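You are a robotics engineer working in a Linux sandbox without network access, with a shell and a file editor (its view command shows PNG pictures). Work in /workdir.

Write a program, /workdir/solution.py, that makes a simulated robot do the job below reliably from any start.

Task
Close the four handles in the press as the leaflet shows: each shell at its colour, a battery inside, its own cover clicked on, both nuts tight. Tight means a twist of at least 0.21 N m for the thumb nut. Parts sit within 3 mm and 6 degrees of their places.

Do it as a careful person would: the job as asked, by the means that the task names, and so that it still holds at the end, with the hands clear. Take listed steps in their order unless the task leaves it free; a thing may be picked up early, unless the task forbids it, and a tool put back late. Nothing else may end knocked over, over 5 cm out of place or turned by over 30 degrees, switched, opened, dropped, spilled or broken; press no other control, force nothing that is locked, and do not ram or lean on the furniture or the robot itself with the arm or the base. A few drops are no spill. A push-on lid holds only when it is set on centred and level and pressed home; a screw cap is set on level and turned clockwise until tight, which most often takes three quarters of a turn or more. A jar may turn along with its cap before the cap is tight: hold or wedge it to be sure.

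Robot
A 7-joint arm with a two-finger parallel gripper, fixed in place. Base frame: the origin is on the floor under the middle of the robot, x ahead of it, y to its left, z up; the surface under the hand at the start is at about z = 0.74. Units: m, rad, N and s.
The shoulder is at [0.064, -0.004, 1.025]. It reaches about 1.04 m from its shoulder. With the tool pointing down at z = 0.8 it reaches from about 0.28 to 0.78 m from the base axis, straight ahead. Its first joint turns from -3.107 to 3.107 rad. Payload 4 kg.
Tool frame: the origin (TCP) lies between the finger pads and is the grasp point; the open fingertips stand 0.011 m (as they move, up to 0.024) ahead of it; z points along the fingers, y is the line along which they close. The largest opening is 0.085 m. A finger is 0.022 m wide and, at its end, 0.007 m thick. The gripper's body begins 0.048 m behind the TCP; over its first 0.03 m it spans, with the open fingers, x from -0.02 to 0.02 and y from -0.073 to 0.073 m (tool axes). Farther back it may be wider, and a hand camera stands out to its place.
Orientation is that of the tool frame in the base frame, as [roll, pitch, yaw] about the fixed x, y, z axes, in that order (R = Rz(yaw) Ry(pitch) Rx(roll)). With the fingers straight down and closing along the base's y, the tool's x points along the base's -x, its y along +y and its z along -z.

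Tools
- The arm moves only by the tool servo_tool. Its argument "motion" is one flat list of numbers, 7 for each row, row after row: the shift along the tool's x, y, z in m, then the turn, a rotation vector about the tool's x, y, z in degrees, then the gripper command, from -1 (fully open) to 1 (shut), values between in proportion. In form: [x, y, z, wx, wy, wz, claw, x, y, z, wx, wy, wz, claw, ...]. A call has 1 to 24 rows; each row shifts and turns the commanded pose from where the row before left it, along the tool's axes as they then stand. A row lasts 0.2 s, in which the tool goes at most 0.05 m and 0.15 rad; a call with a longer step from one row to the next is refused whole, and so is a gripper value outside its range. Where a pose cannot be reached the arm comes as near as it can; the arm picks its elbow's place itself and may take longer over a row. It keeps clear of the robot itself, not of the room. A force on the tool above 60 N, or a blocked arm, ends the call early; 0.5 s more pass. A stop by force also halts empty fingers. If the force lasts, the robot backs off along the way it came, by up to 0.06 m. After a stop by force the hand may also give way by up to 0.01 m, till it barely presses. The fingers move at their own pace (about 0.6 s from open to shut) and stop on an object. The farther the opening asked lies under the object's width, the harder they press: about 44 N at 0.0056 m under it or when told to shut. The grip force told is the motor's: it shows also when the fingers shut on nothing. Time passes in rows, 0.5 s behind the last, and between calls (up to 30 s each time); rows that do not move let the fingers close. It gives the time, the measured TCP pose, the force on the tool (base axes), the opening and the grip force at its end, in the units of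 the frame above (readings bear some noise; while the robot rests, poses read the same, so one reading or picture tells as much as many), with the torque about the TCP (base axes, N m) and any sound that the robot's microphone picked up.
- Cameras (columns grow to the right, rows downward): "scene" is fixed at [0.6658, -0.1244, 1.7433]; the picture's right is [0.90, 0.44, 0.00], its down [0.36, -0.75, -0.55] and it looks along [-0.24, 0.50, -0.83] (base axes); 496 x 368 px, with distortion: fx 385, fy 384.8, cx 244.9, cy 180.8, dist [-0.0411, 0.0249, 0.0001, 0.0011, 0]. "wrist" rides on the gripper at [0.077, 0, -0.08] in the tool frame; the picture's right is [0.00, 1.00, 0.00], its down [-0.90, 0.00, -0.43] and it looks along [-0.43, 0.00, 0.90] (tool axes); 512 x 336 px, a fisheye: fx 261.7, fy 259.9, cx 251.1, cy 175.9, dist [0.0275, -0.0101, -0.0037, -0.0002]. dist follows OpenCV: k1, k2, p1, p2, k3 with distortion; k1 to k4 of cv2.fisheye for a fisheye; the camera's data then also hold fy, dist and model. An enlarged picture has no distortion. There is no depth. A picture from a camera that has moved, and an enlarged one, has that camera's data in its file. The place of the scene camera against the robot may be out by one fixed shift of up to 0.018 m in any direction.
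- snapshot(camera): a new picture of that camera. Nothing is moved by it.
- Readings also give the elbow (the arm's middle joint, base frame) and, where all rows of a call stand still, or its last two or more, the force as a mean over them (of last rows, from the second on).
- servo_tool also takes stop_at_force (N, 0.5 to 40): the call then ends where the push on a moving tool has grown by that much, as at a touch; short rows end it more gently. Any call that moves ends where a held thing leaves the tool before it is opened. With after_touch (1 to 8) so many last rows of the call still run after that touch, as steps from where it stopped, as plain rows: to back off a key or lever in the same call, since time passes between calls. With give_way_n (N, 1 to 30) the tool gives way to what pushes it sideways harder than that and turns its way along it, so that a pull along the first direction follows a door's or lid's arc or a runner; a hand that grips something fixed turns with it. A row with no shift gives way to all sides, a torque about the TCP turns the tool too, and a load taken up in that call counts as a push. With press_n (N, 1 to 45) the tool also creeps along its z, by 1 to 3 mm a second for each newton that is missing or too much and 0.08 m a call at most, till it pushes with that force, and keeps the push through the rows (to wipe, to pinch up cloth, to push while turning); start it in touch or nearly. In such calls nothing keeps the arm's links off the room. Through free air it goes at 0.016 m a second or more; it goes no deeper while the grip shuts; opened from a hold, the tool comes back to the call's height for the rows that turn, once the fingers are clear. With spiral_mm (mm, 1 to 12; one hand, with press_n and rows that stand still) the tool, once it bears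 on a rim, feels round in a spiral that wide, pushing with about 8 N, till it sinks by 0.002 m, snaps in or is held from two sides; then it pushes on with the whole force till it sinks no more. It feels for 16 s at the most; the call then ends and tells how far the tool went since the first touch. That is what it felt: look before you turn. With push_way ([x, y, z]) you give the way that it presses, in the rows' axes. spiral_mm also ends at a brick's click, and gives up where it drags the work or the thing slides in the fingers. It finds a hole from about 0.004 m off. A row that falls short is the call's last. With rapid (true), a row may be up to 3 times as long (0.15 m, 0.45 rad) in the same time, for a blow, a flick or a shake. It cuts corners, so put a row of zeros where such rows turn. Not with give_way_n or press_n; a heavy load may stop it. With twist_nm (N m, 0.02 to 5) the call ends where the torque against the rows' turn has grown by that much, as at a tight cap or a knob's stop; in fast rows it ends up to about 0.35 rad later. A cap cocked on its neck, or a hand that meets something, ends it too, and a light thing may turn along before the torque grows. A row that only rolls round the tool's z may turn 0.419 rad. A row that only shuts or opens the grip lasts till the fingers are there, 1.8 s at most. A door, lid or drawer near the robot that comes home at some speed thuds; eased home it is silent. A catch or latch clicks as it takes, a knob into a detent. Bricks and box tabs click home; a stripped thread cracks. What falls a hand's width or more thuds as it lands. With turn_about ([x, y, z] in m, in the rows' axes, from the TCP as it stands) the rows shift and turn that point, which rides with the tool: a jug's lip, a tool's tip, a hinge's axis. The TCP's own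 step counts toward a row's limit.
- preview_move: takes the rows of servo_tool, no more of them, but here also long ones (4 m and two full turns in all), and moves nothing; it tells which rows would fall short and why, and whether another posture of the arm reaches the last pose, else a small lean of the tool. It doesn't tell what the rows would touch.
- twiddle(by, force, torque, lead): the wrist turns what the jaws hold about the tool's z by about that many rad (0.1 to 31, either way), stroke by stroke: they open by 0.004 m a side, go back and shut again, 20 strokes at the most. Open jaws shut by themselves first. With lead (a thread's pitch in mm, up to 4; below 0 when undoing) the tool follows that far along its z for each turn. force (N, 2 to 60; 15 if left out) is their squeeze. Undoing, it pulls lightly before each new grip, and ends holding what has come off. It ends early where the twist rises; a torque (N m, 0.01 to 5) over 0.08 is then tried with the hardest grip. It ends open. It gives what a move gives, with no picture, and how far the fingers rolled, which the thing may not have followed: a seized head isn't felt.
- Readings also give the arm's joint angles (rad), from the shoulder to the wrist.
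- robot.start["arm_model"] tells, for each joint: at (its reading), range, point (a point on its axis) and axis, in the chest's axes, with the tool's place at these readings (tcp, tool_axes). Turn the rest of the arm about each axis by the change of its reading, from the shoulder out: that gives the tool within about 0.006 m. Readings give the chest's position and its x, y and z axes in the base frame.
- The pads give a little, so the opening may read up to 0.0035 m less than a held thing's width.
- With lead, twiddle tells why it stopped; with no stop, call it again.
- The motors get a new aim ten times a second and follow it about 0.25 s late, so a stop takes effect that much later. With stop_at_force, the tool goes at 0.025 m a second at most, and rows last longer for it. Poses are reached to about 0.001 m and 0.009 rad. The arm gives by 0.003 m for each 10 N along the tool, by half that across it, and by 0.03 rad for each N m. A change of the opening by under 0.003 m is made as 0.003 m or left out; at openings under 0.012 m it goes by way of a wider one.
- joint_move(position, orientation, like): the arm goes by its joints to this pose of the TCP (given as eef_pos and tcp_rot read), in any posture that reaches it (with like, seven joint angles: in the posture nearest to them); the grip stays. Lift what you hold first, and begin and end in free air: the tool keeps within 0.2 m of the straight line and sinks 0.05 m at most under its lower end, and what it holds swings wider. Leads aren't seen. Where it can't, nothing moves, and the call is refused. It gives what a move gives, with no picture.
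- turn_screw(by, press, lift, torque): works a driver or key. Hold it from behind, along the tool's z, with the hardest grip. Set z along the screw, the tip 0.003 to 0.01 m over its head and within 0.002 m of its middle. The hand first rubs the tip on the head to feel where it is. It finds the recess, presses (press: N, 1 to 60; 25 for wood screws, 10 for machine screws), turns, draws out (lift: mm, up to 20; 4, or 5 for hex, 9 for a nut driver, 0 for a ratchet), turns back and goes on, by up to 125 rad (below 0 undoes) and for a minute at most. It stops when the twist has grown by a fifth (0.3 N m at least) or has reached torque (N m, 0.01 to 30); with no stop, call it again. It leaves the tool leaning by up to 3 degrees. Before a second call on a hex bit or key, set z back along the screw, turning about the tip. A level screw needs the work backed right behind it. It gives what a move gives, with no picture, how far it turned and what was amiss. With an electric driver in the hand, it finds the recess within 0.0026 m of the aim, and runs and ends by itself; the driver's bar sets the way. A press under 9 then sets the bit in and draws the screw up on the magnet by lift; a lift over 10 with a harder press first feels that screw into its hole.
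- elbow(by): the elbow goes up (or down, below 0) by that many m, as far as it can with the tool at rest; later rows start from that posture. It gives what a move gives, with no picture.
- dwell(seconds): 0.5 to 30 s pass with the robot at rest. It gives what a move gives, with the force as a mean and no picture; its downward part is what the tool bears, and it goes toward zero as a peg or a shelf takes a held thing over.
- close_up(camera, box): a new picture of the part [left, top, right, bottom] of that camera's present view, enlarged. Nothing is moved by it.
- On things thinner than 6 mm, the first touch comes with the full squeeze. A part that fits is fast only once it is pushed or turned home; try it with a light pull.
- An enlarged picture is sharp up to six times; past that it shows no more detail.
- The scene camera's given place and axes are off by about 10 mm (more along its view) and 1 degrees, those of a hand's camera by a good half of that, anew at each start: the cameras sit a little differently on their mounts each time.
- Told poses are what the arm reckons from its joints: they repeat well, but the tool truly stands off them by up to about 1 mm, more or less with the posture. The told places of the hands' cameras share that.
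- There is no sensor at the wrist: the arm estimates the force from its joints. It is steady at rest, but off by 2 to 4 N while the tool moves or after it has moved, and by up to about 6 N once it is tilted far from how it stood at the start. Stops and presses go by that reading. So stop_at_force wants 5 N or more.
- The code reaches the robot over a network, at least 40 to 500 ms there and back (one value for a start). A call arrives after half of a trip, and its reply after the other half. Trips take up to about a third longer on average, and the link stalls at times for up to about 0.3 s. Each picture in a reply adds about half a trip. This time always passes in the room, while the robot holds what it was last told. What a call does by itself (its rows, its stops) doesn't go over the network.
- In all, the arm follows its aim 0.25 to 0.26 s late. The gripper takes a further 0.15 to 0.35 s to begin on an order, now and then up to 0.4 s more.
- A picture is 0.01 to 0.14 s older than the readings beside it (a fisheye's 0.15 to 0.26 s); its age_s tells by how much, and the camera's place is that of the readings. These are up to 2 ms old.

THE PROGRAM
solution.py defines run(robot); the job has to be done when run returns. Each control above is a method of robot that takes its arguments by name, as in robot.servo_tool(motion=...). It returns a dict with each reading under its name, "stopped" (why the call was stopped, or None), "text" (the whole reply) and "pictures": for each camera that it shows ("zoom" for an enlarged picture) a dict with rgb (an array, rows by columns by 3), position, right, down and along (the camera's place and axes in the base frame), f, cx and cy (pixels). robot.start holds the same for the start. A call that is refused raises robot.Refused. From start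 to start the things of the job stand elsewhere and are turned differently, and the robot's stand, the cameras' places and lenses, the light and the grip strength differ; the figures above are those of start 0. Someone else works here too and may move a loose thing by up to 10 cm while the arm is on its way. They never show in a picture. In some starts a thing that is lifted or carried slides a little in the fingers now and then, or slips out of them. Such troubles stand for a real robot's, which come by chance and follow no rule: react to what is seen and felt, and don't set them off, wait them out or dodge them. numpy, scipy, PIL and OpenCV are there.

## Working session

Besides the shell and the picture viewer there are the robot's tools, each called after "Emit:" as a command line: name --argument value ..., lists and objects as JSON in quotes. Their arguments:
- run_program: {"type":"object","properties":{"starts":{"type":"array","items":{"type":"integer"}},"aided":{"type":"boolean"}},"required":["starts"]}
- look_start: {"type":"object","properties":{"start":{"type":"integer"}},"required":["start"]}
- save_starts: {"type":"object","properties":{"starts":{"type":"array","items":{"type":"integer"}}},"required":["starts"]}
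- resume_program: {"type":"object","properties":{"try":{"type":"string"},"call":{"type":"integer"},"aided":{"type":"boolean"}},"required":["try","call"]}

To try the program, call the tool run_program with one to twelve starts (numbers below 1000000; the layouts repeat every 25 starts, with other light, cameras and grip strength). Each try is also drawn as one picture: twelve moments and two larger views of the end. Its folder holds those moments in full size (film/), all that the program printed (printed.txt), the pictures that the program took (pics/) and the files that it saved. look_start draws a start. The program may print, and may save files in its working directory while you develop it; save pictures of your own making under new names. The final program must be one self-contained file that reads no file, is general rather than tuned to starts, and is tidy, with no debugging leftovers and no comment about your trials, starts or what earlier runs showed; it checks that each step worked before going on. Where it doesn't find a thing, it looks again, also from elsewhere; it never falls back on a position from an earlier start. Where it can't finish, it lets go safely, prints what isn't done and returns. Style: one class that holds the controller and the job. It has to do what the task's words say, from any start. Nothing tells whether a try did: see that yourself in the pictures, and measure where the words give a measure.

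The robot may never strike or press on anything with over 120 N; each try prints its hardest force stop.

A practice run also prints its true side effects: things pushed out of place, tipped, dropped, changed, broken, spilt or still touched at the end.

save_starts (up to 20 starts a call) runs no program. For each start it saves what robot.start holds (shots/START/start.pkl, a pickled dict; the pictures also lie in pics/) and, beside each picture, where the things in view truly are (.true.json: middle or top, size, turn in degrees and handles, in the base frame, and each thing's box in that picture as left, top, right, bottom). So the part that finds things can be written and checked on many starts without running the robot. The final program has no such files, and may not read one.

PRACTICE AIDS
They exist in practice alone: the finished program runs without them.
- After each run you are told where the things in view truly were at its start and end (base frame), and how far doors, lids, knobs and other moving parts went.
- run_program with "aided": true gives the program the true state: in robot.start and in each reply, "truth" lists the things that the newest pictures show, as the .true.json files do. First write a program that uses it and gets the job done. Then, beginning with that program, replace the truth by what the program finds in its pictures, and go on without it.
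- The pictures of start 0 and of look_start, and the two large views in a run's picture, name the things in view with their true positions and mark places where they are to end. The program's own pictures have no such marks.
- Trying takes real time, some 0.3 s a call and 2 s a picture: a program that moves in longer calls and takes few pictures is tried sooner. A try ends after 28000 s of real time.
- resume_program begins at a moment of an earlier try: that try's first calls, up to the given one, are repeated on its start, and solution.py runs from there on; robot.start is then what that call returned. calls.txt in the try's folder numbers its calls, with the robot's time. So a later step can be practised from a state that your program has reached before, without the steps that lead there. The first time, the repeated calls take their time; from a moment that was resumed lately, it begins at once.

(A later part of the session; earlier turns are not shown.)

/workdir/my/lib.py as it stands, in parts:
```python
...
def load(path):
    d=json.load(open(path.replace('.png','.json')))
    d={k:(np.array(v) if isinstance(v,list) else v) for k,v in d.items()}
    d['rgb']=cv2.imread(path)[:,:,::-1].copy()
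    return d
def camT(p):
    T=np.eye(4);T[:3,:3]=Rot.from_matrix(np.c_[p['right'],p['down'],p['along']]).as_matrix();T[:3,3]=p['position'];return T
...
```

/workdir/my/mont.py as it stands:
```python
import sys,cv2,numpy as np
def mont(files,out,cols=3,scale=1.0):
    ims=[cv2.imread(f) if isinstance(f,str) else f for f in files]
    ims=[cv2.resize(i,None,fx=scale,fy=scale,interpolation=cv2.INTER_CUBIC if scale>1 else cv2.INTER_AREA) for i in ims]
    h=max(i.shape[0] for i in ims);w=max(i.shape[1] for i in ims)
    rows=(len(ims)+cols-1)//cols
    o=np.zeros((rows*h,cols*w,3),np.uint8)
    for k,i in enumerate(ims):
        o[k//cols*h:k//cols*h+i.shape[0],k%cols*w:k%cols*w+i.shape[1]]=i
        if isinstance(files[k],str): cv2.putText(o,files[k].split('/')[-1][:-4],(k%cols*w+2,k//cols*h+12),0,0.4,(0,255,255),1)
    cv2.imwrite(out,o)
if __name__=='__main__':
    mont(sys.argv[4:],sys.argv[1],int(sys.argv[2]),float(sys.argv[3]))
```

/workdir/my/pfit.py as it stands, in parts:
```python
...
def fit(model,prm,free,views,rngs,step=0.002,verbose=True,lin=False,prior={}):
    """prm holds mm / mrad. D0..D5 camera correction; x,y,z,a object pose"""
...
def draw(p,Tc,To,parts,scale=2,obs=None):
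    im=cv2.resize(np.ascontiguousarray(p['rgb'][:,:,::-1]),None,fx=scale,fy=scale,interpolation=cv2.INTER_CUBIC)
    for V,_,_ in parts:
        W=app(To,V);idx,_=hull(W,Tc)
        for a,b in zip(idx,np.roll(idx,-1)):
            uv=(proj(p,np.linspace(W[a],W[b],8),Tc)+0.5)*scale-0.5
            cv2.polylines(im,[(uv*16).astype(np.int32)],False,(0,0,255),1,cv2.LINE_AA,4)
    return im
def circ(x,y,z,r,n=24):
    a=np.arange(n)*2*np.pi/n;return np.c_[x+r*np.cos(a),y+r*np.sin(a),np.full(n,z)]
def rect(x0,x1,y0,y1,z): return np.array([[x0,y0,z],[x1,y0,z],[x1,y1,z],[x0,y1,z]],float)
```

View /workdir/my/m.png

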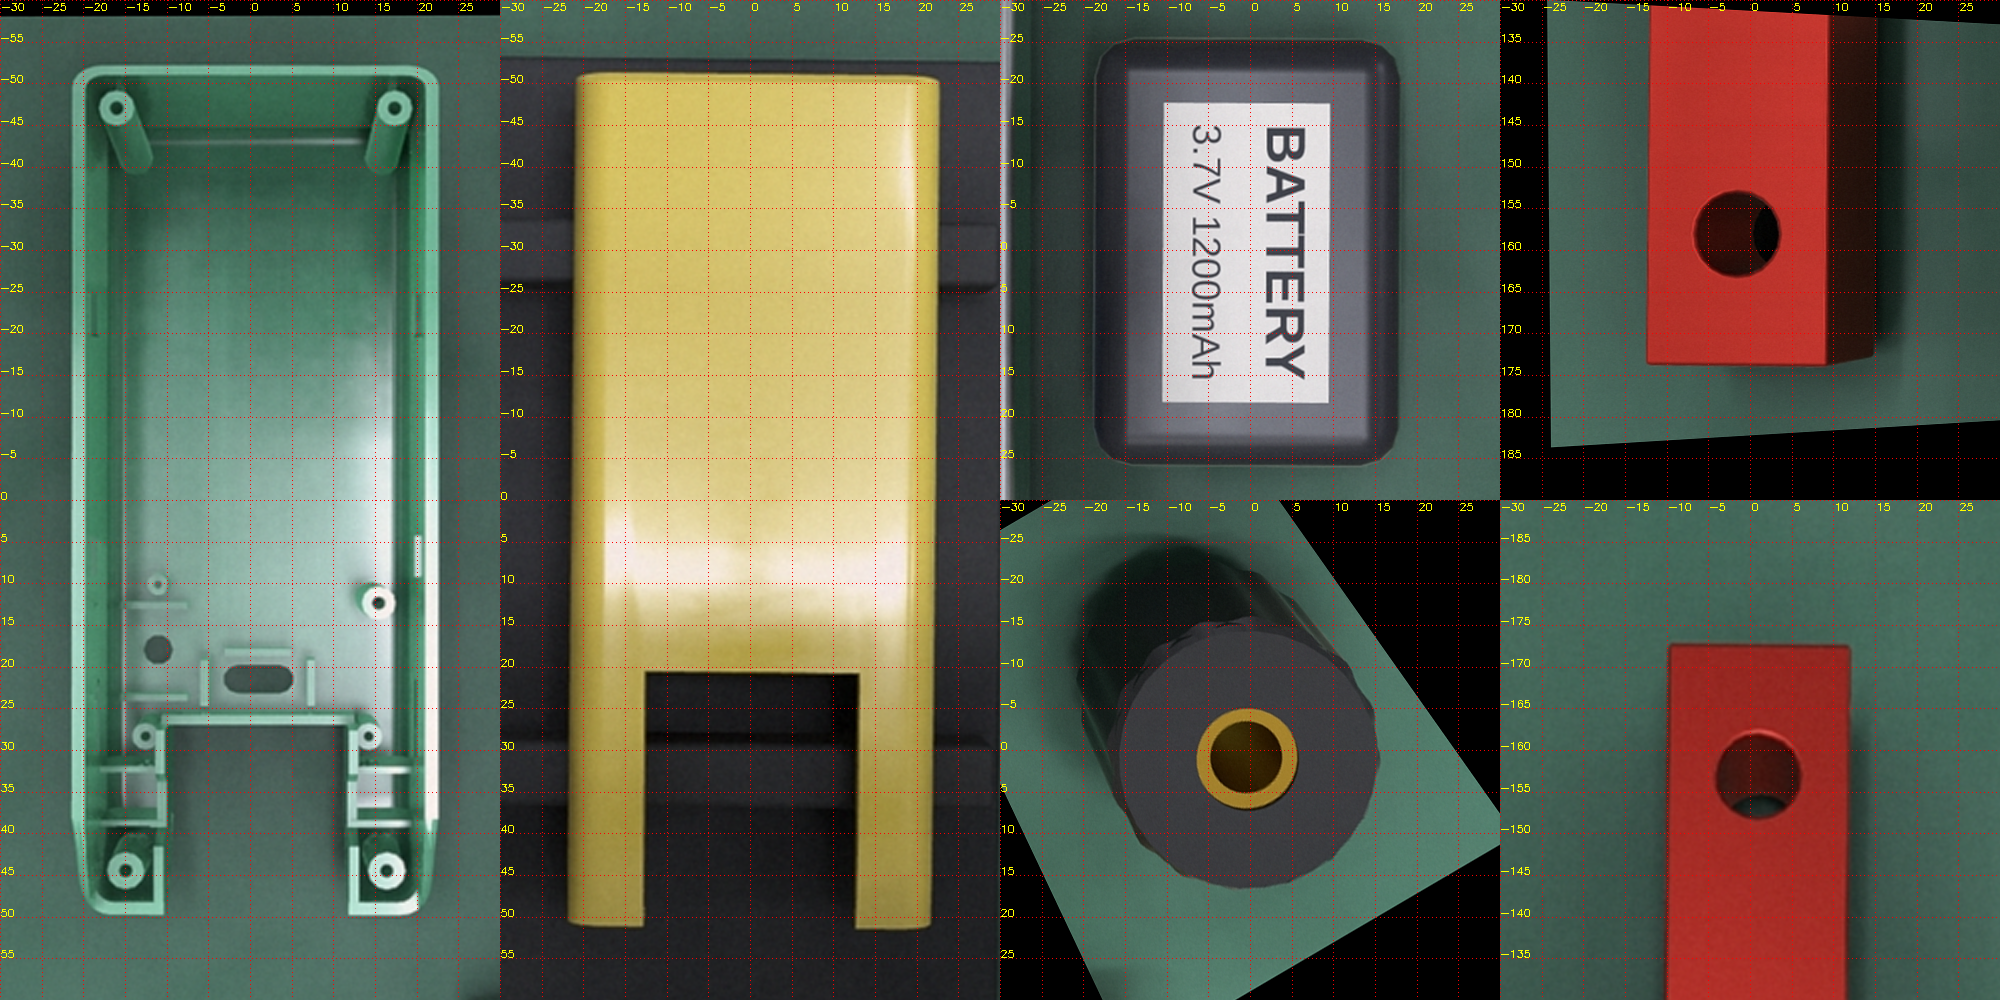

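```bash
cd /workdir; cat > my/exlib.py <<'EOF'
import numpy as np, pickle
from scipy.spatial.transform import Rotation as Rot
np.set_printoptions(precision=4,suppress=True,linewidth=160)
def se3(v):
    T=np.eye(4);T[:3,:3]=Rot.from_rotvec(v[3:6]).as_matrix();T[:3,3]=v[:3];return T
def planar(x,y,z,a=0): return se3([x,y,z,0,0,a])
DOWN=np.diag([1,-1,-1,1.])
def tip(w): return 0.024-0.05715*(0.996-np.sqrt(1-(w/0.1143-0.09)**2))
class C:
    def __init__(s,robot):
        s.r=robot; s.last=robot.start; s.claw=-1; s.log=[]; s.m=robot.start.get('arm_model')
    def pose(s):
        T=np.eye(4);T[:3,3]=s.last['eef_pos'];T[:3,:3]=Rot.from_euler('xyz',s.last['tcp_rot']).as_matrix();return T
    def fk(s,q):
        m=s.m;T=np.eye(4);T[:3,3]=s.r.start['chest position'];T[:3,:3]=np.array(s.r.start['chest axes']).T;ax=[];pt=[]
        for a,p,d in zip(m['axis'],m['point'],np.array(q)-m['at']):
            a=np.array(a)/np.linalg.norm(a);ax.append(T[:3,:3]@a);pt.append(T[:3,:3]@p+T[:3,3])
            E=se3([0,0,0,*(a*d)]);E[:3,3]=p-E[:3,:3]@p;T=T@E
        M=np.eye(4);M[:3,:3]=np.array(m['tool_axes']).T;M[:3,3]=m['tcp'];T=T@M
        ax=np.array(ax);return T,np.vstack([np.cross(ax,T[:3,3]-np.array(pt)).T,ax.T])
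    def ik(s,T):
        az=np.arctan2(T[1,3],T[0,3]-0.06);yaw=np.arctan2(T[1,0],T[0,0])
        q0=np.array([az,0.8,0,1.4,0,0.9,(yaw-az+np.pi)%(2*np.pi)-np.pi]);q=q0.copy()
        for i in range(40):
            F,J=s.fk(q);e=np.r_[T[:3,3]-F[:3,3],Rot.from_matrix(T[:3,:3]@F[:3,:3].T).as_rotvec()]
            J[:,2]=0;q=q+np.clip(J.T@np.linalg.solve(J@J.T+1e-4*np.eye(6),e),-.3,.3)
        return q,np.abs(e).max()
    def jm(s,T):
        q,e=s.ik(T);print('ik',q,e)
        s.last=s.r.joint_move(position=T[:3,3].tolist(),orientation=Rot.from_matrix(T[:3,:3]).as_euler('xyz').tolist(),like=q.tolist());s.rep('jm',T)
    def rep(s,tag,T=None):
        l=s.last;P=s.pose();o=''
        if T is not None: o='err %s %s'%(((P[:3,3]-T[:3,3])*1e3).round(1),np.degrees(Rot.from_matrix(P[:3,:3]@T[:3,:3].T).as_rotvec()).round(2))
        extra={k:v for k,v in l.items() if k not in('stopped','text','time','eef_pos','tcp_rot','contact_force','moment','grip_width','grip_force','joint angles','elbow','chest position','chest axes','pictures','truth','mean force',"joints allow a turn about the tool's z of")}
        print(tag,l['time'],'z',P[2,3],o,'F',l.get('mean force',l['contact_force']),'w',l['grip_width'],l['grip_force'],l['stopped'] or '',extra or '')
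    def go(s,T,settle=2,v=0.045,tag='go',**kw):
        T0=s.pose();p=T[:3,3];p0=T0[:3,3];R0=Rot.from_matrix(T0[:3,:3]);R=Rot.from_matrix(T[:3,:3])
        rv=(R0.inv()*R).as_rotvec()
        n=int(max(np.ceil(np.linalg.norm(p-p0)/v),np.ceil(np.linalg.norm(rv)/0.14),1))
        rows=[];Rc=R0
        for i in range(n):
            rows.append([*Rc.inv().apply((p-p0)/n),*np.degrees(rv/n),s.claw]);Rc=Rc*Rot.from_rotvec(rv/n)
        rows+=[[0]*6+[s.claw]]*settle
        for i in range(0,len(rows),24):
            s.last=s.r.servo_tool(motion=[float(x) for r in rows[i:i+24] for x in r],**kw)
            if s.last['stopped']: break
        s.rep(tag,T)
    def grip(s,w,n=3):
        s.claw=float(np.clip(1-2*w/0.085,-1,1));s.last=s.r.servo_tool(motion=([0]*6+[s.claw])*n);s.rep('grip %.3f'%w)
    def shot(s,tag,boxes=(),raw=True):
        e=dict(tag=tag,read={k:v for k,v in s.last.items() if k not in('pictures',)},pics=[s.r.snapshot(camera='wrist')['pictures']['wrist']] if raw else [])
        for b in boxes:
            e['pics'].append(s.r.close_up(camera='wrist',box=list(b))['pictures']['zoom'])
        s.log.append(e)
    def side(s,X,half=35):
        p=s.r.start['pictures']['scene'];d=np.array(X)-p['position'];z=d@p['along'];u=d@p['right']/z*p['f']+p['cx'];v=d@p['down']/z*p['f']+p['cy']
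        s.r.close_up(camera='scene',box=[int(u-half*1.33),int(v-half),int(u+half*1.33),int(v+half)])
def up(T,h): return planar(0,0,h)@T
EOF
cat my/exlib.py > solution.py; cat >> solution.py <<'EOF'
def run(robot):
    c=C(robot)
    P=planar(0.5557,0.0201,0.7534,-0.0022)
    Z=[(111,56,391,336)]
    T=planar(0.42,0.2,0.9,0.4)@DOWN
    c.jm(T);print(c.last['text'])
    for i in range(3): c.go(T)
    c.go(c.pose(),tag='zero');c.go(c.pose(),tag='zero');c.rep('now',T)
    c.grip(0)
    T=planar(0.38,0.27,0.775,0.4)@DOWN
    c.go(up(T,0.05));c.go(T);c.go(up(T,-0.02),v=0.002,stop_at_force=6,settle=0);print(c.last['text']);c.go(T)
    c.go(up(T,0.06));c.grip(0.064)
    # shell
    S=planar(0.458,0.2712,0.7405,np.radians(-96));G=planar(-0.010,0,0.012+tip(0.044))@DOWN
    c.go(up(S@G,0.06));c.shot('pre shell',Z);c.go(S@G,v=0.02);c.go(S@G);c.grip(0);print(c.last['text'])
    c.go(up(S@G,0.09));c.shot('hand shell',Z);c.side(c.pose()[:3,3]+[0,0,0.03])
    N=P@planar(0.008,0.035,0)
    c.go(up(N@G,0.09));c.go(up(N@G,0.045));c.go(up(N@G,0.045));c.shot('over nest',Z)
    c.go(up(N@G,-0.003),v=0.005,stop_at_force=8,settle=0);c.shot('in nest',Z);c.side(c.pose()[:3,3]);c.grip(0.054);c.go(up(N@G,0.07));c.shot('placed shell',Z)
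    # battery
    B=planar(0.4493,-0.0963,0.7405,np.radians(90));G=planar(0,0,0.012+tip(0.038))@DOWN
    c.go(up(B@G,0.1));c.go(up(B@G,0.06));c.shot('pre bat',Z);c.go(B@G,v=0.02);c.go(B@G);c.grip(0);c.go(up(B@G,0.1));c.shot('hand bat',Z)
    Nb=N@planar(-0.0172,0,0.0015)
    c.go(up(Nb@G,0.09));c.go(up(Nb@G,0.035));c.go(up(Nb@G,0.035));c.shot('over shell',Z)
    c.go(up(Nb@G,0.015),v=0.004,stop_at_force=8,settle=0);c.shot('in shell',Z);c.grip(0.046);c.go(up(Nb@G,0.07));c.shot('placed bat',Z)
    c.grip(0);c.go(up(Nb@G,0.025));c.go(up(Nb@G,0.0),v=0.002,stop_at_force=10,settle=0);c.go(up(Nb@G,0.07));c.shot('pushed bat',Z)
    # cover
    c.grip(0.058)
    K=planar(0.611,-0.302,0.7535,np.radians(2));G=planar(-0.015,0,-0.001+tip(0.044))@DOWN
    c.go(up(K@G,0.1));c.go(up(K@G,0.06));c.shot('pre cover',Z);c.go(K@G,v=0.02);c.go(K@G);c.grip(0);c.go(up(K@G,0.1));c.shot('hand cover',Z);c.side(c.pose()[:3,3])
    Nc=N@planar(-0.0015,0,0.027)
    c.go(up(Nc@G,0.08));c.go(up(Nc@G,0.02));c.go(up(Nc@G,0.02));c.shot('over shell c',Z)
    c.go(up(Nc@G,-0.003),v=0.003,stop_at_force=8,settle=0);c.shot('on shell',Z);c.grip(0.054);c.go(up(Nc@G,0.06));c.shot('placed cover',Z)
    c.grip(0);c.go(up(Nc@G,0.016));c.go(up(Nc@G,-0.005),v=0.002,stop_at_force=6,settle=0);c.side(c.pose()[:3,3])
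    for f in (15,25,35,45):
        c.last=robot.servo_tool(motion=([0]*6+[1])*8,press_n=f);c.rep('press %d'%f)
    print(c.last['text'])
    c.go(up(Nc@G,0.06));c.shot('pressed cover',Z);c.side(Nc[:3,3],25)
    pickle.dump(c.log,open('ex3.pkl','wb'))
EOF
```

```text
(no output)
```

Emit:
run_program --starts '[2]'

```text
start 2: the program ran to its end; ended at 116 s after 100 calls; force stops 0; side effects: none; picture: runs/006_start2/film.png
truly, at the start (base frame, m): pink handle shell middle [0.659, 0.219, 0.754], turned 84.0 degrees; battery pack middle [0.449, -0.097, 0.752], turned 90.0 degrees; green handle shell middle [0.458, 0.271, 0.754], turned -96.0 degrees; battery pack middle [0.447, 0.095, 0.752], turned 54.0 degrees; yellow handle shell middle [0.578, 0.391, 0.754], turned 109.0 degrees; battery pack middle [0.43, 0.016, 0.752], turned -75.0 degrees; blue handle shell middle [0.371, 0.41, 0.754], turned -171.0 degrees; battery pack middle [0.383, -0.401, 0.752], turned 147.0 degrees; clamp bar middle [0.357, 0.012, 0.748], turned 97.0 degrees; pink handle cover middle [0.467, -0.306, 0.756], turned 2.0 degrees; green handle cover middle [0.611, -0.302, 0.756], turned 2.0 degrees; yellow handle cover middle [0.465, -0.23, 0.756], turned 2.0 degrees; blue handle cover middle [0.609, -0.226, 0.756], turned 2.0 degrees; thumb nut middle [0.499, 0.445, 0.748], turned 176.0 degrees; thumb nut middle [0.532, -0.425, 0.748], turned 78.0 degrees; cover rest middle [0.539, -0.266, 0.746], turned -88.0 degrees
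truly, at the end (base frame, m): pink handle shell middle [0.659, 0.219, 0.754], turned 84.0 degrees; green handle shell middle [0.563, 0.055, 0.767], turned 0.0 degrees; battery pack middle [0.447, 0.095, 0.752], turned 54.0 degrees; yellow handle shell middle [0.578, 0.391, 0.754], turned 109.0 degrees; battery pack middle [0.43, 0.016, 0.752], turned -75.0 degrees; blue handle shell middle [0.371, 0.41, 0.754], turned -171.0 degrees; battery pack middle [0.383, -0.401, 0.752], turned 147.0 degrees; clamp bar middle [0.357, 0.012, 0.748], turned 97.0 degrees; pink handle cover middle [0.467, -0.306, 0.756], turned 2.0 degrees; green handle cover middle [0.562, 0.055, 0.784], turned 0.0 degrees; yellow handle cover middle [0.465, -0.23, 0.756], turned 2.0 degrees; blue handle cover middle [0.609, -0.226, 0.756], turned 2.0 degrees; thumb nut middle [0.499, 0.445, 0.748], turned 176.0 degrees; thumb nut middle [0.532, -0.425, 0.748], turned 78.0 degrees; leaflet middle [0.814, 0.088, 0.873], turned -86.0 degrees; cover rest middle [0.539, -0.266, 0.746], turned -88.0 degrees
 w 0.058 0.2  
go 85.7 z 0.7745 err [-0.1 -0.2  0.3] [ 0.05 -0.34  0.29] F [-0.75, -0.44, 0.8] w 0.058 0.0  
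grip 0.000 87.7 z 0.7748  F [-0.63, -0.27, 0.74] w 0.0436 32.7  
go 89.3 z 0.8736 err [ 0.8  0.2 -0.6] [-0.1   0.4  -0.22] F [-0.63, 0.04, 1.59] w 0.0436 32.6  
go 92.5 z 0.8816 err [-0.8 -0.3  0.5] [ 0.32 -0.   -0.1 ] F [-0.45, -0.13, 0.61] w 0.0436 32.7  
go 93.8 z 0.8205 err [-0.2  0.3 -0.6] [-0.09  0.23  0.01] F [-0.39, -0.06, 0.43] w 0.0436 32.2  
go 95.0 z 0.821 err [ 0.4 -0.2 -0.1] [-0.38 -0.29  0.01] F [-0.67, -0.55, 1.04] w 0.0436 33.0  
go 97.8 z 0.8039 err [ 0.1 -0.4  5.8] [-0.09 -0.11  0.01] F [0.3, -0.4, 1.8] w 0.0436 32.8 stopped in row 8: the force on the tool changed by as much as was asked; the commanded pose now lies on the row's line, as far along as the tool got {'stopped in row 8': "the force on the tool changed by as much as was asked; the commanded pose now lies on the row's line, as far along as the tool got"}
grip 0.054 99.4 z 0.8039  F [0.42, -0.36, 1.03] w 0.0544 0.1  
go 100.8 z 0.8609 err [-0.6 -0.4 -0.2] [0.26 0.11 0.01] F [-0.55, 0.13, 1.28] w 0.0544 0.1  
grip 0.000 102.6 z 0.8608  F [-0.61, 0.24, 0.9] w 0.0 18.5  
go 103.8 z 0.8172 err [0.9 0.4 0.1] [-0.09  0.    0.01] F [-0.11, 0.11, -0.26] w 0.0 18.8  
go 105.7 z 0.812 err [ 0.5  0.4 15.9] [-0.09  0.    0.01] F [-0.6, -0.4, 2.0] w 0.0 23.1 stopped in row 6: the force on the tool changed by as much as was asked; the commanded pose now lies on the row's line, as far along as the tool got {'stopped in row 6': "the force on the tool changed by as much as was asked; the commanded pose now lies on the row's line, as far along as the tool got"}
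press 15 107.9 z 0.8104  F [-2.97, -1.33, 13.01] w 0.0 23.3  {'heard': 'snap'}
press 25 110.1 z 0.8102  F [-5.96, -1.86, 23.87] w 0.0 22.8  
press 35 112.3 z 0.8101  F [-8.48, -1.27, 34.07] w 0.0 23.0  
press 45 114.5 z 0.81  F [-11.64, -1.63, 44.12] w 0.0 22.9  
time: 114.5
eef_pos: [0.5482, 0.0555, 0.81]
tcp_rot: [-3.14, -0.007, -0.005]
contact_force: [-11.7, -1.6, 44.5]
mean force: [-11.64, -1.63, 44.12]
moment: [-0.08, 0.35, -0.09]
grip_width: 0.0
grip_force: 22.9
joint angles: [0.159, 0.703, 0.077, 1.674, -0.072, 0.761, -0.054]
elbow: [0.3299, 0.0381, 1.346]
joints allow a turn about the tool's z of: [3.84, -4.014]
chest position: [-0.001, -0.0, 1.0249]
chest axes: [[1.0, 0.0, 0.0011], [0.0, 1.0, 0.0001], [-0.0011, -0.0001, 1.0]]
go 115.8 z 0.8369 err [ -1.3  -0.  -24.2] [-0.09  0.17  0.53] F [-0.33, -0.25, 0.37] w 0.0 18.3
```

```bash
cd /workdir; cp runs/006_start2/ex3.pkl my/; head -c 7500 runs/006_start2/printed.txt | cut -c1-200; cd runs/006_start2/pics; python3 ../../../my/mont.py ../../../my/m.png 5 0.75 *zoom.png
```

```text
ik [ 0.5042  0.4147  0.      1.8462 -0.0001  0.8808 -0.1041] 6.405235212265805e-16
jm 7.4 z 0.9001 err [-0.1 -0.5  0.1] [-0.04  0.17  0.06] F [-0.6, -0.1, 1.2] w 0.0852 0.0  
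time: 7.4
eef_pos: [0.4199, 0.1995, 0.9001]
tcp_rot: [-3.141, 0.003, 0.401]
contact_force: [-0.6, -0.1, 1.2]
moment: [0.09, -0.14, -0.06]
grip_width: 0.0852
grip_force: 0.0
joint angles: [0.499, 0.417, -0.005, 1.845, 0.002, 0.885, -0.103]
elbow: [0.2121, 0.0772, 1.4098]
chest position: [-0.0, -0.0001, 1.0246]
chest axes: [[1.0, 0.0, 0.0], [0.0, 1.0, 0.0], [0.0, 0.0, 1.0]]
go 8.6 z 0.8999 err [ 0.1  0.9 -0.1] [-0.04  0.17  0.06] F [-0.28, 0.02, 0.97] w 0.0852 0.0  
go 9.8 z 0.9 err [ 0.3 -0.6  0. ] [ 0.12 -0.51  0.11] F [-0.39, 0.37, 0.91] w 0.0852 0.1  
go 10.9 z 0.8999 err [-0.8 -0.2 -0.1] [-0.11  0.2   0.06] F [0.27, 0.42, 0.75] w 0.0852 0.0  
zero 12.1 z 0.8999 err [0.1 0.  0. ] [0. 0. 0.] F [0.29, 0.44, 0.8] w 0.0852 0.2  
zero 13.3 z 0.8999 err [0. 0. 0.] [ 0.   -0.   -0.06] F [0.3, 0.46, 0.82] w 0.0852 0.1  
now 13.3 z 0.8999 err [-0.7 -0.2 -0.1] [-0.11  0.2   0.  ] F [0.3, 0.46, 0.82] w 0.0852 0.1  
grip 0.000 15.3 z 0.9  F [-0.19, 0.09, 0.57] w 0.0 27.3  
go 16.9 z 0.8253 err [-1.   0.1  0.3] [-0.13  0.07  0.17] F [0.7, -0.23, 0.09] w 0.0 26.6  
go 18.2 z 0.7749 err [ 0.7  0.4 -0.1] [-0.01  0.12  0.17] F [-0.24, -0.04, 0.64] w 0.0 26.9  
go 20.3 z 0.7635 err [ 0.7 -0.2  8.5] [ 0.15 -0.12 -0.11] F [-0.5, -0.1, 1.9] w 0.0 26.8 stopped in row 7: the force on the tool changed by as much as was asked; the commanded pose now lies on the row
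time: 20.3
eef_pos: [0.3807, 0.2698, 0.7635]
tcp_rot: [-3.14, -0.003, 0.398]
contact_force: [-0.5, -0.1, 1.9]
moment: [0.02, 0.03, 0.08]
grip_width: 0.0
grip_force: 26.8
joint angles: [0.688, 0.691, -0.012, 1.953, 0.012, 0.496, -0.311]
elbow: [0.271, 0.1657, 1.3491]
joints allow a turn about the tool's z of: [3.84, -4.363]
chest position: [-0.0, -0.0001, 1.0246]
chest axes: [[1.0, 0.0, 0.0], [0.0, 1.0, 0.0], [0.0, 0.0, 1.0]]
stopped in row 7: the force on the tool changed by as much as was asked; the commanded pose now lies on the row's line, as far along as the tool got
go 21.7 z 0.7751 err [-0.5  0.3  0.1] [ 0.15 -0.12 -0.11] F [-0.99, 0.0, 0.27] w 0.0 26.5  
go 23.1 z 0.8351 err [ 0.3 -0.2  0.1] [-0.15  0.12 -0.11] F [-0.56, -0.01, 0.84] w 0.0 26.8  
grip 0.064 25.1 z 0.8351  F [-0.43, 0.14, 0.2] w 0.0644 0.1  
go 29.1 z 0.8342 err [0.7 0.7 0. ] [ 0.15 -0.22  0.32] F [-0.97, -0.14, 0.43] w 0.0644 0.0  
go 31.1 z 0.7736 err [-0.8 -0.8 -0.6] [-0.23 -0.01 -0.08] F [-0.08, 0.37, 0.38] w 0.0644 0.1  
go 32.3 z 0.775 err [-0.2  0.4  0.8] [ 0.15  0.36 -0.08] F [0.39, 0.1, 0.52] w 0.0644 0.1  
grip 0.000 34.1 z 0.775  F [0.34, 0.09, 0.7] w 0.0436 32.4  
time: 34.1
eef_pos: [0.4593, 0.2823, 0.775]
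tcp_rot: [3.135, 0.002, -1.677]
contact_force: [0.2, 0.1, 0.8]
mean force: [0.34, 0.09, 0.7]
moment: [0.0, 0.02, -0.05]
grip_width: 0.0436
grip_force: 32.4
joint angles: [0.911, 0.805, 0.483, 1.705, -0.513, 0.766, -1.854]
elbow: [0.252, 0.2371, 1.315]
joints allow a turn about the tool's z of: [1.571, -6.283]
chest position: [-0.0, -0.0001, 1.0246]
chest axes: [[1.0, 0.0, 0.0], [0.0, 1.0, 0.0], [0.0, 0.0, 1.0]]
go 35.5 z 0.8643 err [-0.7 -1.   0.1] [ 0.21 -0.23 -0.2 ] F [-0.37, -1.17, 0.91] w 0.0436 32.2  
go 39.3 z 0.8772 err [1.2 1.  0.1] [-0.09  0.11 -0.05] F [0.02, -0.01, 0.23] w 0.0436 32.7  
go 40.6 z 0.8323 err [-0.2 -0.4  0.2] [-0.09  0.11  0.41] F [0.22, 0.28, 0.92] w 0.0436 32.6  
go 41.8 z 0.8323 err [-0.2 -0.4  0.2] [-0.15  0.12 -0.1 ] F [0.22, 0.3, 1.21] w 0.0436 32.4  
go 44.0 z 0.8107 err [-0.5  0.3 26.6] [-0.21 -0.17 -0.16] F [-2.3, -0.3, 1.6] w 0.0436 32.6 stopped in row 7: the force on the tool changed by as much as was asked; the commanded pose now lies on the 
grip 0.054 45.9 z 0.8109  F [-1.12, 0.27, 0.69] w 0.0544 0.2  
go 47.3 z 0.8572 err [ 0.5 -0.5  0.1] [ 0.38 -0.12 -0.05] F [-0.19, -0.6, 0.85] w 0.0544 0.1  
go 50.9 z 0.8753 err [-0.8  0.1  0.3] [-0.29 -0.09 -0.1 ] F [-0.86, -0.64, 0.39] w 0.0544 0.1  
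go 52.1 z 0.8346 err [-0.2  0.  -0.4] [ 0.23  0.09 -0.1 ] F [-0.36, -0.71, -0.26] w 0.0544 0.0  
go 53.9 z 0.7754 err [0.1 0.2 0.4] [ 0.   -0.09  0.41] F [-0.36, -0.82, -0.88] w 0.0544 0.0  
go 55.1 z 0.7744 err [ 0.3  0.2 -0.6] [-0.   -0.21 -0.22] F [-0.23, -0.62, -0.16] w 0.0544 0.1  
grip 0.000 56.7 z 0.776  F [-0.25, -0.3, 2.21] w 0.038 32.8  
go 58.3 z 0.874 err [-1.1  0.  -1. ] [ 0.11 -0.21 -0.1 ] F [-1.06, -0.52, 0.61] w 0.038 32.6  
go 61.9 z 0.8784 err [ 0.9 -0.2 -1. ] [-0.02  0.29  0.13] F [0.04, -0.56, -0.38] w 0.038 32.8  
go 63.3 z 0.8244 err [-0.6 -0.3 -0. ] [ 0.02 -0.   -0.39] F [0.37, -0.48, -0.74] w 0.038 32.9  
go 64.5 z 0.8245 err [0.1 0.7 0.1] [-0.03  0.    0.24] F [0.13, -0.2, 0.05] w 0.038 32.4  
go 66.5 z 0.8042 err [ 0.3 -0.3 -0.2] [-0.03  0.11  0.24] F [-0.6, 0.6, -0.3] w 0.038 33.0  
grip 0.046 68.3 z 0.8047  F [-0.62, 0.54, 0.19] w 0.046 0.1  
go 69.7 z 0.8595 err [-0.1  0.1  0.1] [-0.02  0.   -0.39] F [-0.8, 0.26, 1.18] w 0.046 0.1  
grip 0.000 71.6 z 0.8593  F [-0.66, 0.25, 0.72] w 0.0 27.0  
go 72.7 z 0.8149 err [ 0.  -0.   0.5] [-0.03  0.    0.13] F [-0.67, -0.25, 0.44] w 0.0 26.9  
go 75.3 z 0.8031 err [ 0.   0.1 13.7] [-0.03  0.    0.13] F [-0.8, -0.2, 1.9] w 0.0 26.0 stopped in row 10: the force on the tool changed by as much as was asked; the commanded pose now lies on the ro
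go 76.7 z 0.8594 err [-0.2 -0.2 -0. ] [-0.03  0.    0.13] F [0.51, -0.99, 1.17] w 0.0 26.4  
grip 0.058 78.7 z 0.8591  F [0.77, -1.17, 0.65] w 0.058 0.0  
go 81.5 z 0.874 err [-1.1 -0.5 -0.2] [ 0.26  0.01 -0.34] F [-0.34, -1.05, 0.19] w 0.058 0.0  
go 82.6 z 0.834 err [ 0.3  0.1 -0.2] [ 0.21 -0.11  0.18] F [-0.52, -0.75, -0.13] w 0.058 0.1  
go 84.5 z 0.7744 err [-0.   0.   0.2] [-0.38 -0.01 -0.22] F [-1.0, -1.19, 0.63] w 0.058 0.2  
go 85.7 z 0.7745 err [-0.1 -0.2  0.3] [ 0.05 -0.34  0.29] F [-0.75, -0.44, 0.8] w 0.058 0.0  
grip 0.000 87.7 z 0.7748  F [-0.63, -0.27, 0.74] w 0.0436 32.7  
go 89.3 z 0.8736 err [ 0.8  0.2 -0.6] [-0.1   0.4  -0.22] F [-0.63, 0.04, 1.59] w 0.0436 32.6  
go 92.5 z 0.8816 err [-0.8 -0.3  0.5] [ 0.32 -0.   -0.1 ] F [-0.45, -0.13, 0.61] w 0.0436 32.7  
go 93.8 z 0.8205 err [-0.2  0.3 -0.6] [-0.09  0.23  0.01] F [-0.39, -0.06, 0.43] w 0.0436 32.2  
go 95.0 z 0.821 err [ 0.4 -0.2 -0.1] [-0.38 -0.29  0.01] F [-0.67, -0.55, 1.04] w 0.0436 33.0  
go 97.8 z 0.8039 err [ 0.1 -0.4  5.8] [-0.09 -0.11  0.01] F [0.3, -0.4, 1.8] w 0.0436 32.8 stopped in row 8: the force on the tool changed by as much as was asked; the commanded pose now lies on the r
grip 0.054 99.4 z 0.8039  F [0.42, -0.36, 1.03] w 0.0544 0.1  
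go 100.8 z 0.8609 err [-0.6 -0.4 -0.2] [0.26 0.11 0.01] F [-0.55, 0.13, 1.28] w 0.0544 0.1  
grip 0.000 102.6 z 0.8608  F [-0.61, 0.24, 0.9] w 0.0
```

View /workdir/my/m.png

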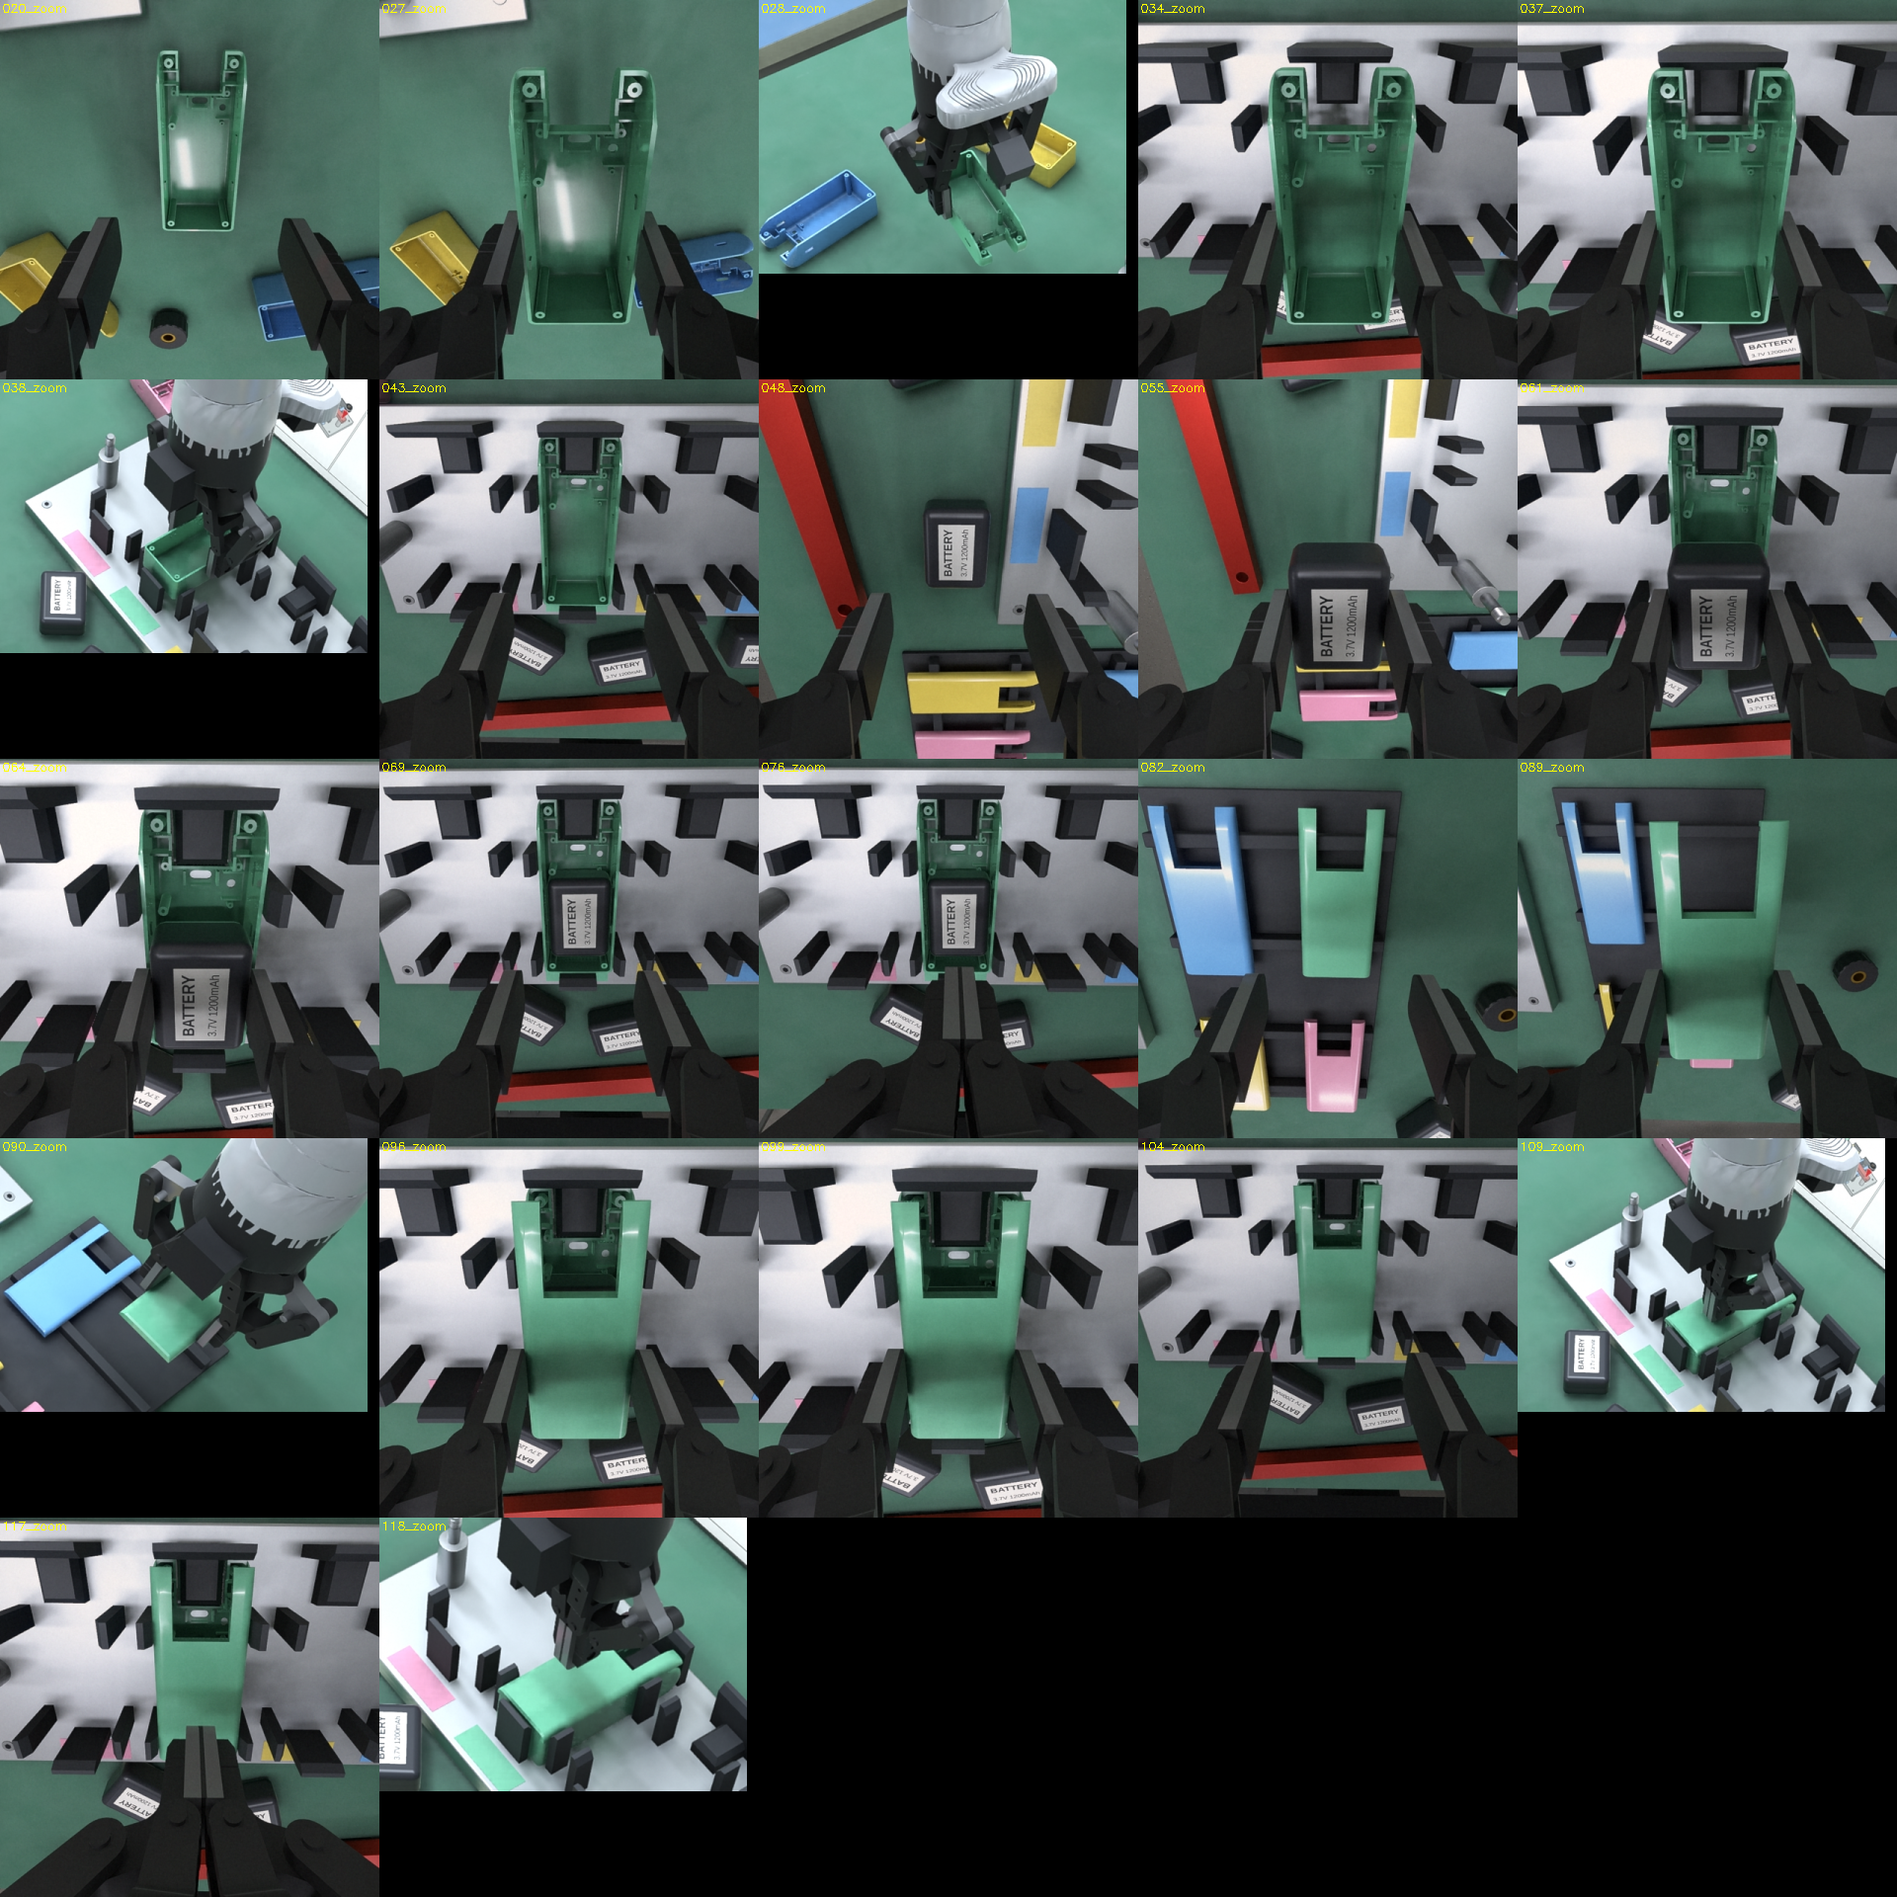

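```bash
cd /workdir; cat > my/parts0.py <<'EOF'
from pfit import *
from mont import mont
def shell(q):
    P=[];h=q['h']
    for s in(-1,1):
        P.append((rect(-49,37,s*q['wi'],s*q['wo'],h),-1,False))
        P.append((circ(q['cx'],s*q['cy'],q['cz'],q['cr']),-1,False))
        P.append((circ(q['fx'],s*q['fy'],q['fz'],q['fr']),-1,False))
        P.append((rect(q['t0'],q['t1'],s*12,s*17,q['fz']),-1,False))
        P.append((rect(44,50.5,s*q['i0'],s*q['i1'],q['fz']),-1,False))
    P.append((rect(-52.5,q['ei'],-19,19,h),-1,False))
    P.append((rect(q['w0'],q['w1'],-10.5,10.5,q['wz']),-1,False))
    P.append((circ(q['mx'],q['my'],q['mz'],2),-1,False))
    return [(V*1e-3,a,b) for V,a,b in P]
def cover(q):
    prof=lambda y0,y1:0
    side=[(q['w'],0),(q['w'],q['h1']),(q['w']-q['r']*0.29,q['h1']+(q['h']-q['h1'])*0.71),(q['w']-q['r'],q['h'])]
    body=[[x,s*y,z] for s in(-1,1) for y,z in side for x in(q['x0']+(q['sl']*z/q['h']),q['n'])]
    P=[(np.array(body),0,True)]
    for s in(-1,1):
        P.append((np.array([[x,s*y,z] for y,z in side+[(q['ni'],q['h']),(q['ni'],0)] for x in(15,q['x1'])]+[[q['x2'],s*y,z] for y in(q['ni'],q['w']) for z in(0,q['h2'])]),0,True))
    return [(V*1e-3,a,b) for V,a,b in P]
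if __name__=='__main__':
    L=pickle.load(open('my/ex2.pkl','rb'))
    q0=pickle.load(open('my/pq2.pkl','rb'));D={'D%d'%i:q0['D%d'%i] for i in range(6)}
    for g,e in enumerate(L):
        for p in e['pics']: p['grp']=g
    q=dict(D,x=458.2,y=270.8,z=740,a=np.radians(-96)*1e3,h=27,wi=20.5,wo=22,cx=-47.3,cy=16.8,cz=24,cr=2.2,fx=47,fy=16.5,fz=15,fr=2.3,t0=51,t1=52.5,i0=11.7,i1=12.9,ei=-51,w0=27,w1=28.3,wz=15,mx=12.7,my=15.5,mz=18)
    E=['e%d_%d'%(g,j) for g in range(7) for j in range(6)];q.update({k:0 for k in E})
    prior={k:(0,0.4 if int(k[-1])<3 else 1) for k in E}
    views=[e['pics'][1] for e in L[:7]]
    q,(Dm,To),obs=fit(shell,q,['x','y','a','z']+E,views,[8,5],0.001,lin=True,prior=prior)
    q,(Dm,To),obs=fit(shell,q,[k for k in q if k[0]!='D' and k!='h'],views,[7,5,3,2,2],0.001,lin=True,prior=prior)
    pickle.dump(q,open('my/sq.pkl','wb'))
    ims=[draw(p,camT(p)@Dm@se3(np.array([q['e%d_%d'%(p['grp'],j)] for j in range(6)])*1e-3),To,shell(q),1.25) for p in(views[1],views[3],views[5])]
    q=dict(D,x=465,y=-230,z=753,a=np.radians(2)*1e3,w=22,h=6,h1=2,r=4,x0=-51,sl=2,n=20.6,ni=12.8,x1=42,x2=51,h2=2)
    E=['e%d_%d'%(g,j) for g in range(13,18) for j in range(6)];q.update({k:0 for k in E})
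    prior={k:(0,0.4 if int(k[-1])<3 else 1) for k in E};prior['z']=(753,0.1)
    views=[e['pics'][1] for e in L[13:18]]
    q,(Dm,To),obs=fit(cover,q,[k for k in q if k[0]!='D' and k!='x0'],views,[7,5,3,2,2],0.001,lin=True,prior=prior)
    ims+=[draw(p,camT(p)@Dm@se3(np.array([q['e%d_%d'%(p['grp'],j)] for j in range(6)])*1e-3),To,cover(q),1.25) for p in(views[1],views[2],views[4])]
    mont(ims,'my/m.png',3)
EOF
time python3 my/parts0.py
```

```text
8 4118 med 0.23
5 3980 med 0.208
[0.22, 0.24, 0.12, 0.22, 0.19, 0.19, 0.26]
{'x': 458.55, 'y': 271.54, 'a': -1675.85, 'z': 739.62}
7 4073 med 0.075
5 4109 med 0.056
3 4121 med 0.052
2 4067 med 0.05
2 4012 med 0.048
[0.05, 0.04, 0.05, 0.05, 0.06, 0.05, 0.03]
{'x': 458.31, 'y': 270.15, 'z': 740.02, 'a': -1675.91, 'wi': 20.4, 'wo': 21.93, 'cx': -47.7, 'cy': 16.73, 'cz': 26.01, 'cr': 2.04, 'fx': 45.92, 'fy': 16.44, 'fz': 17.49, 'fr': 2.26, 't0': 50.02, 't1': 51.65, 'i0': 11.71, 'i1': 12.87, 'ei': -51.42, 'w0': 26.26, 'w1': 27.42, 'wz': 18.3, 'mx': 12.27, 'my': 15.45, 'mz': 16.55}
7 1549 med 0.202
5 1555 med 0.151
3 1507 med 0.117
2 1327 med 0.093
2 1388 med 0.095
[0.09, 0.09, 0.05, 0.14, 0.09]
{'x': 463.93, 'y': -229.73, 'z': 753.0, 'a': 24.89, 'w': 22.06, 'h': 5.32, 'h1': 0.24, 'r': 2.76, 'sl': 6.25, 'n': 21.27, 'ni': 13.11, 'x1': 46.76, 'x2': 53.02, 'h2': 0.25}
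real	0m6.173s
user	0m10.245s
sys	0m0.314s
```

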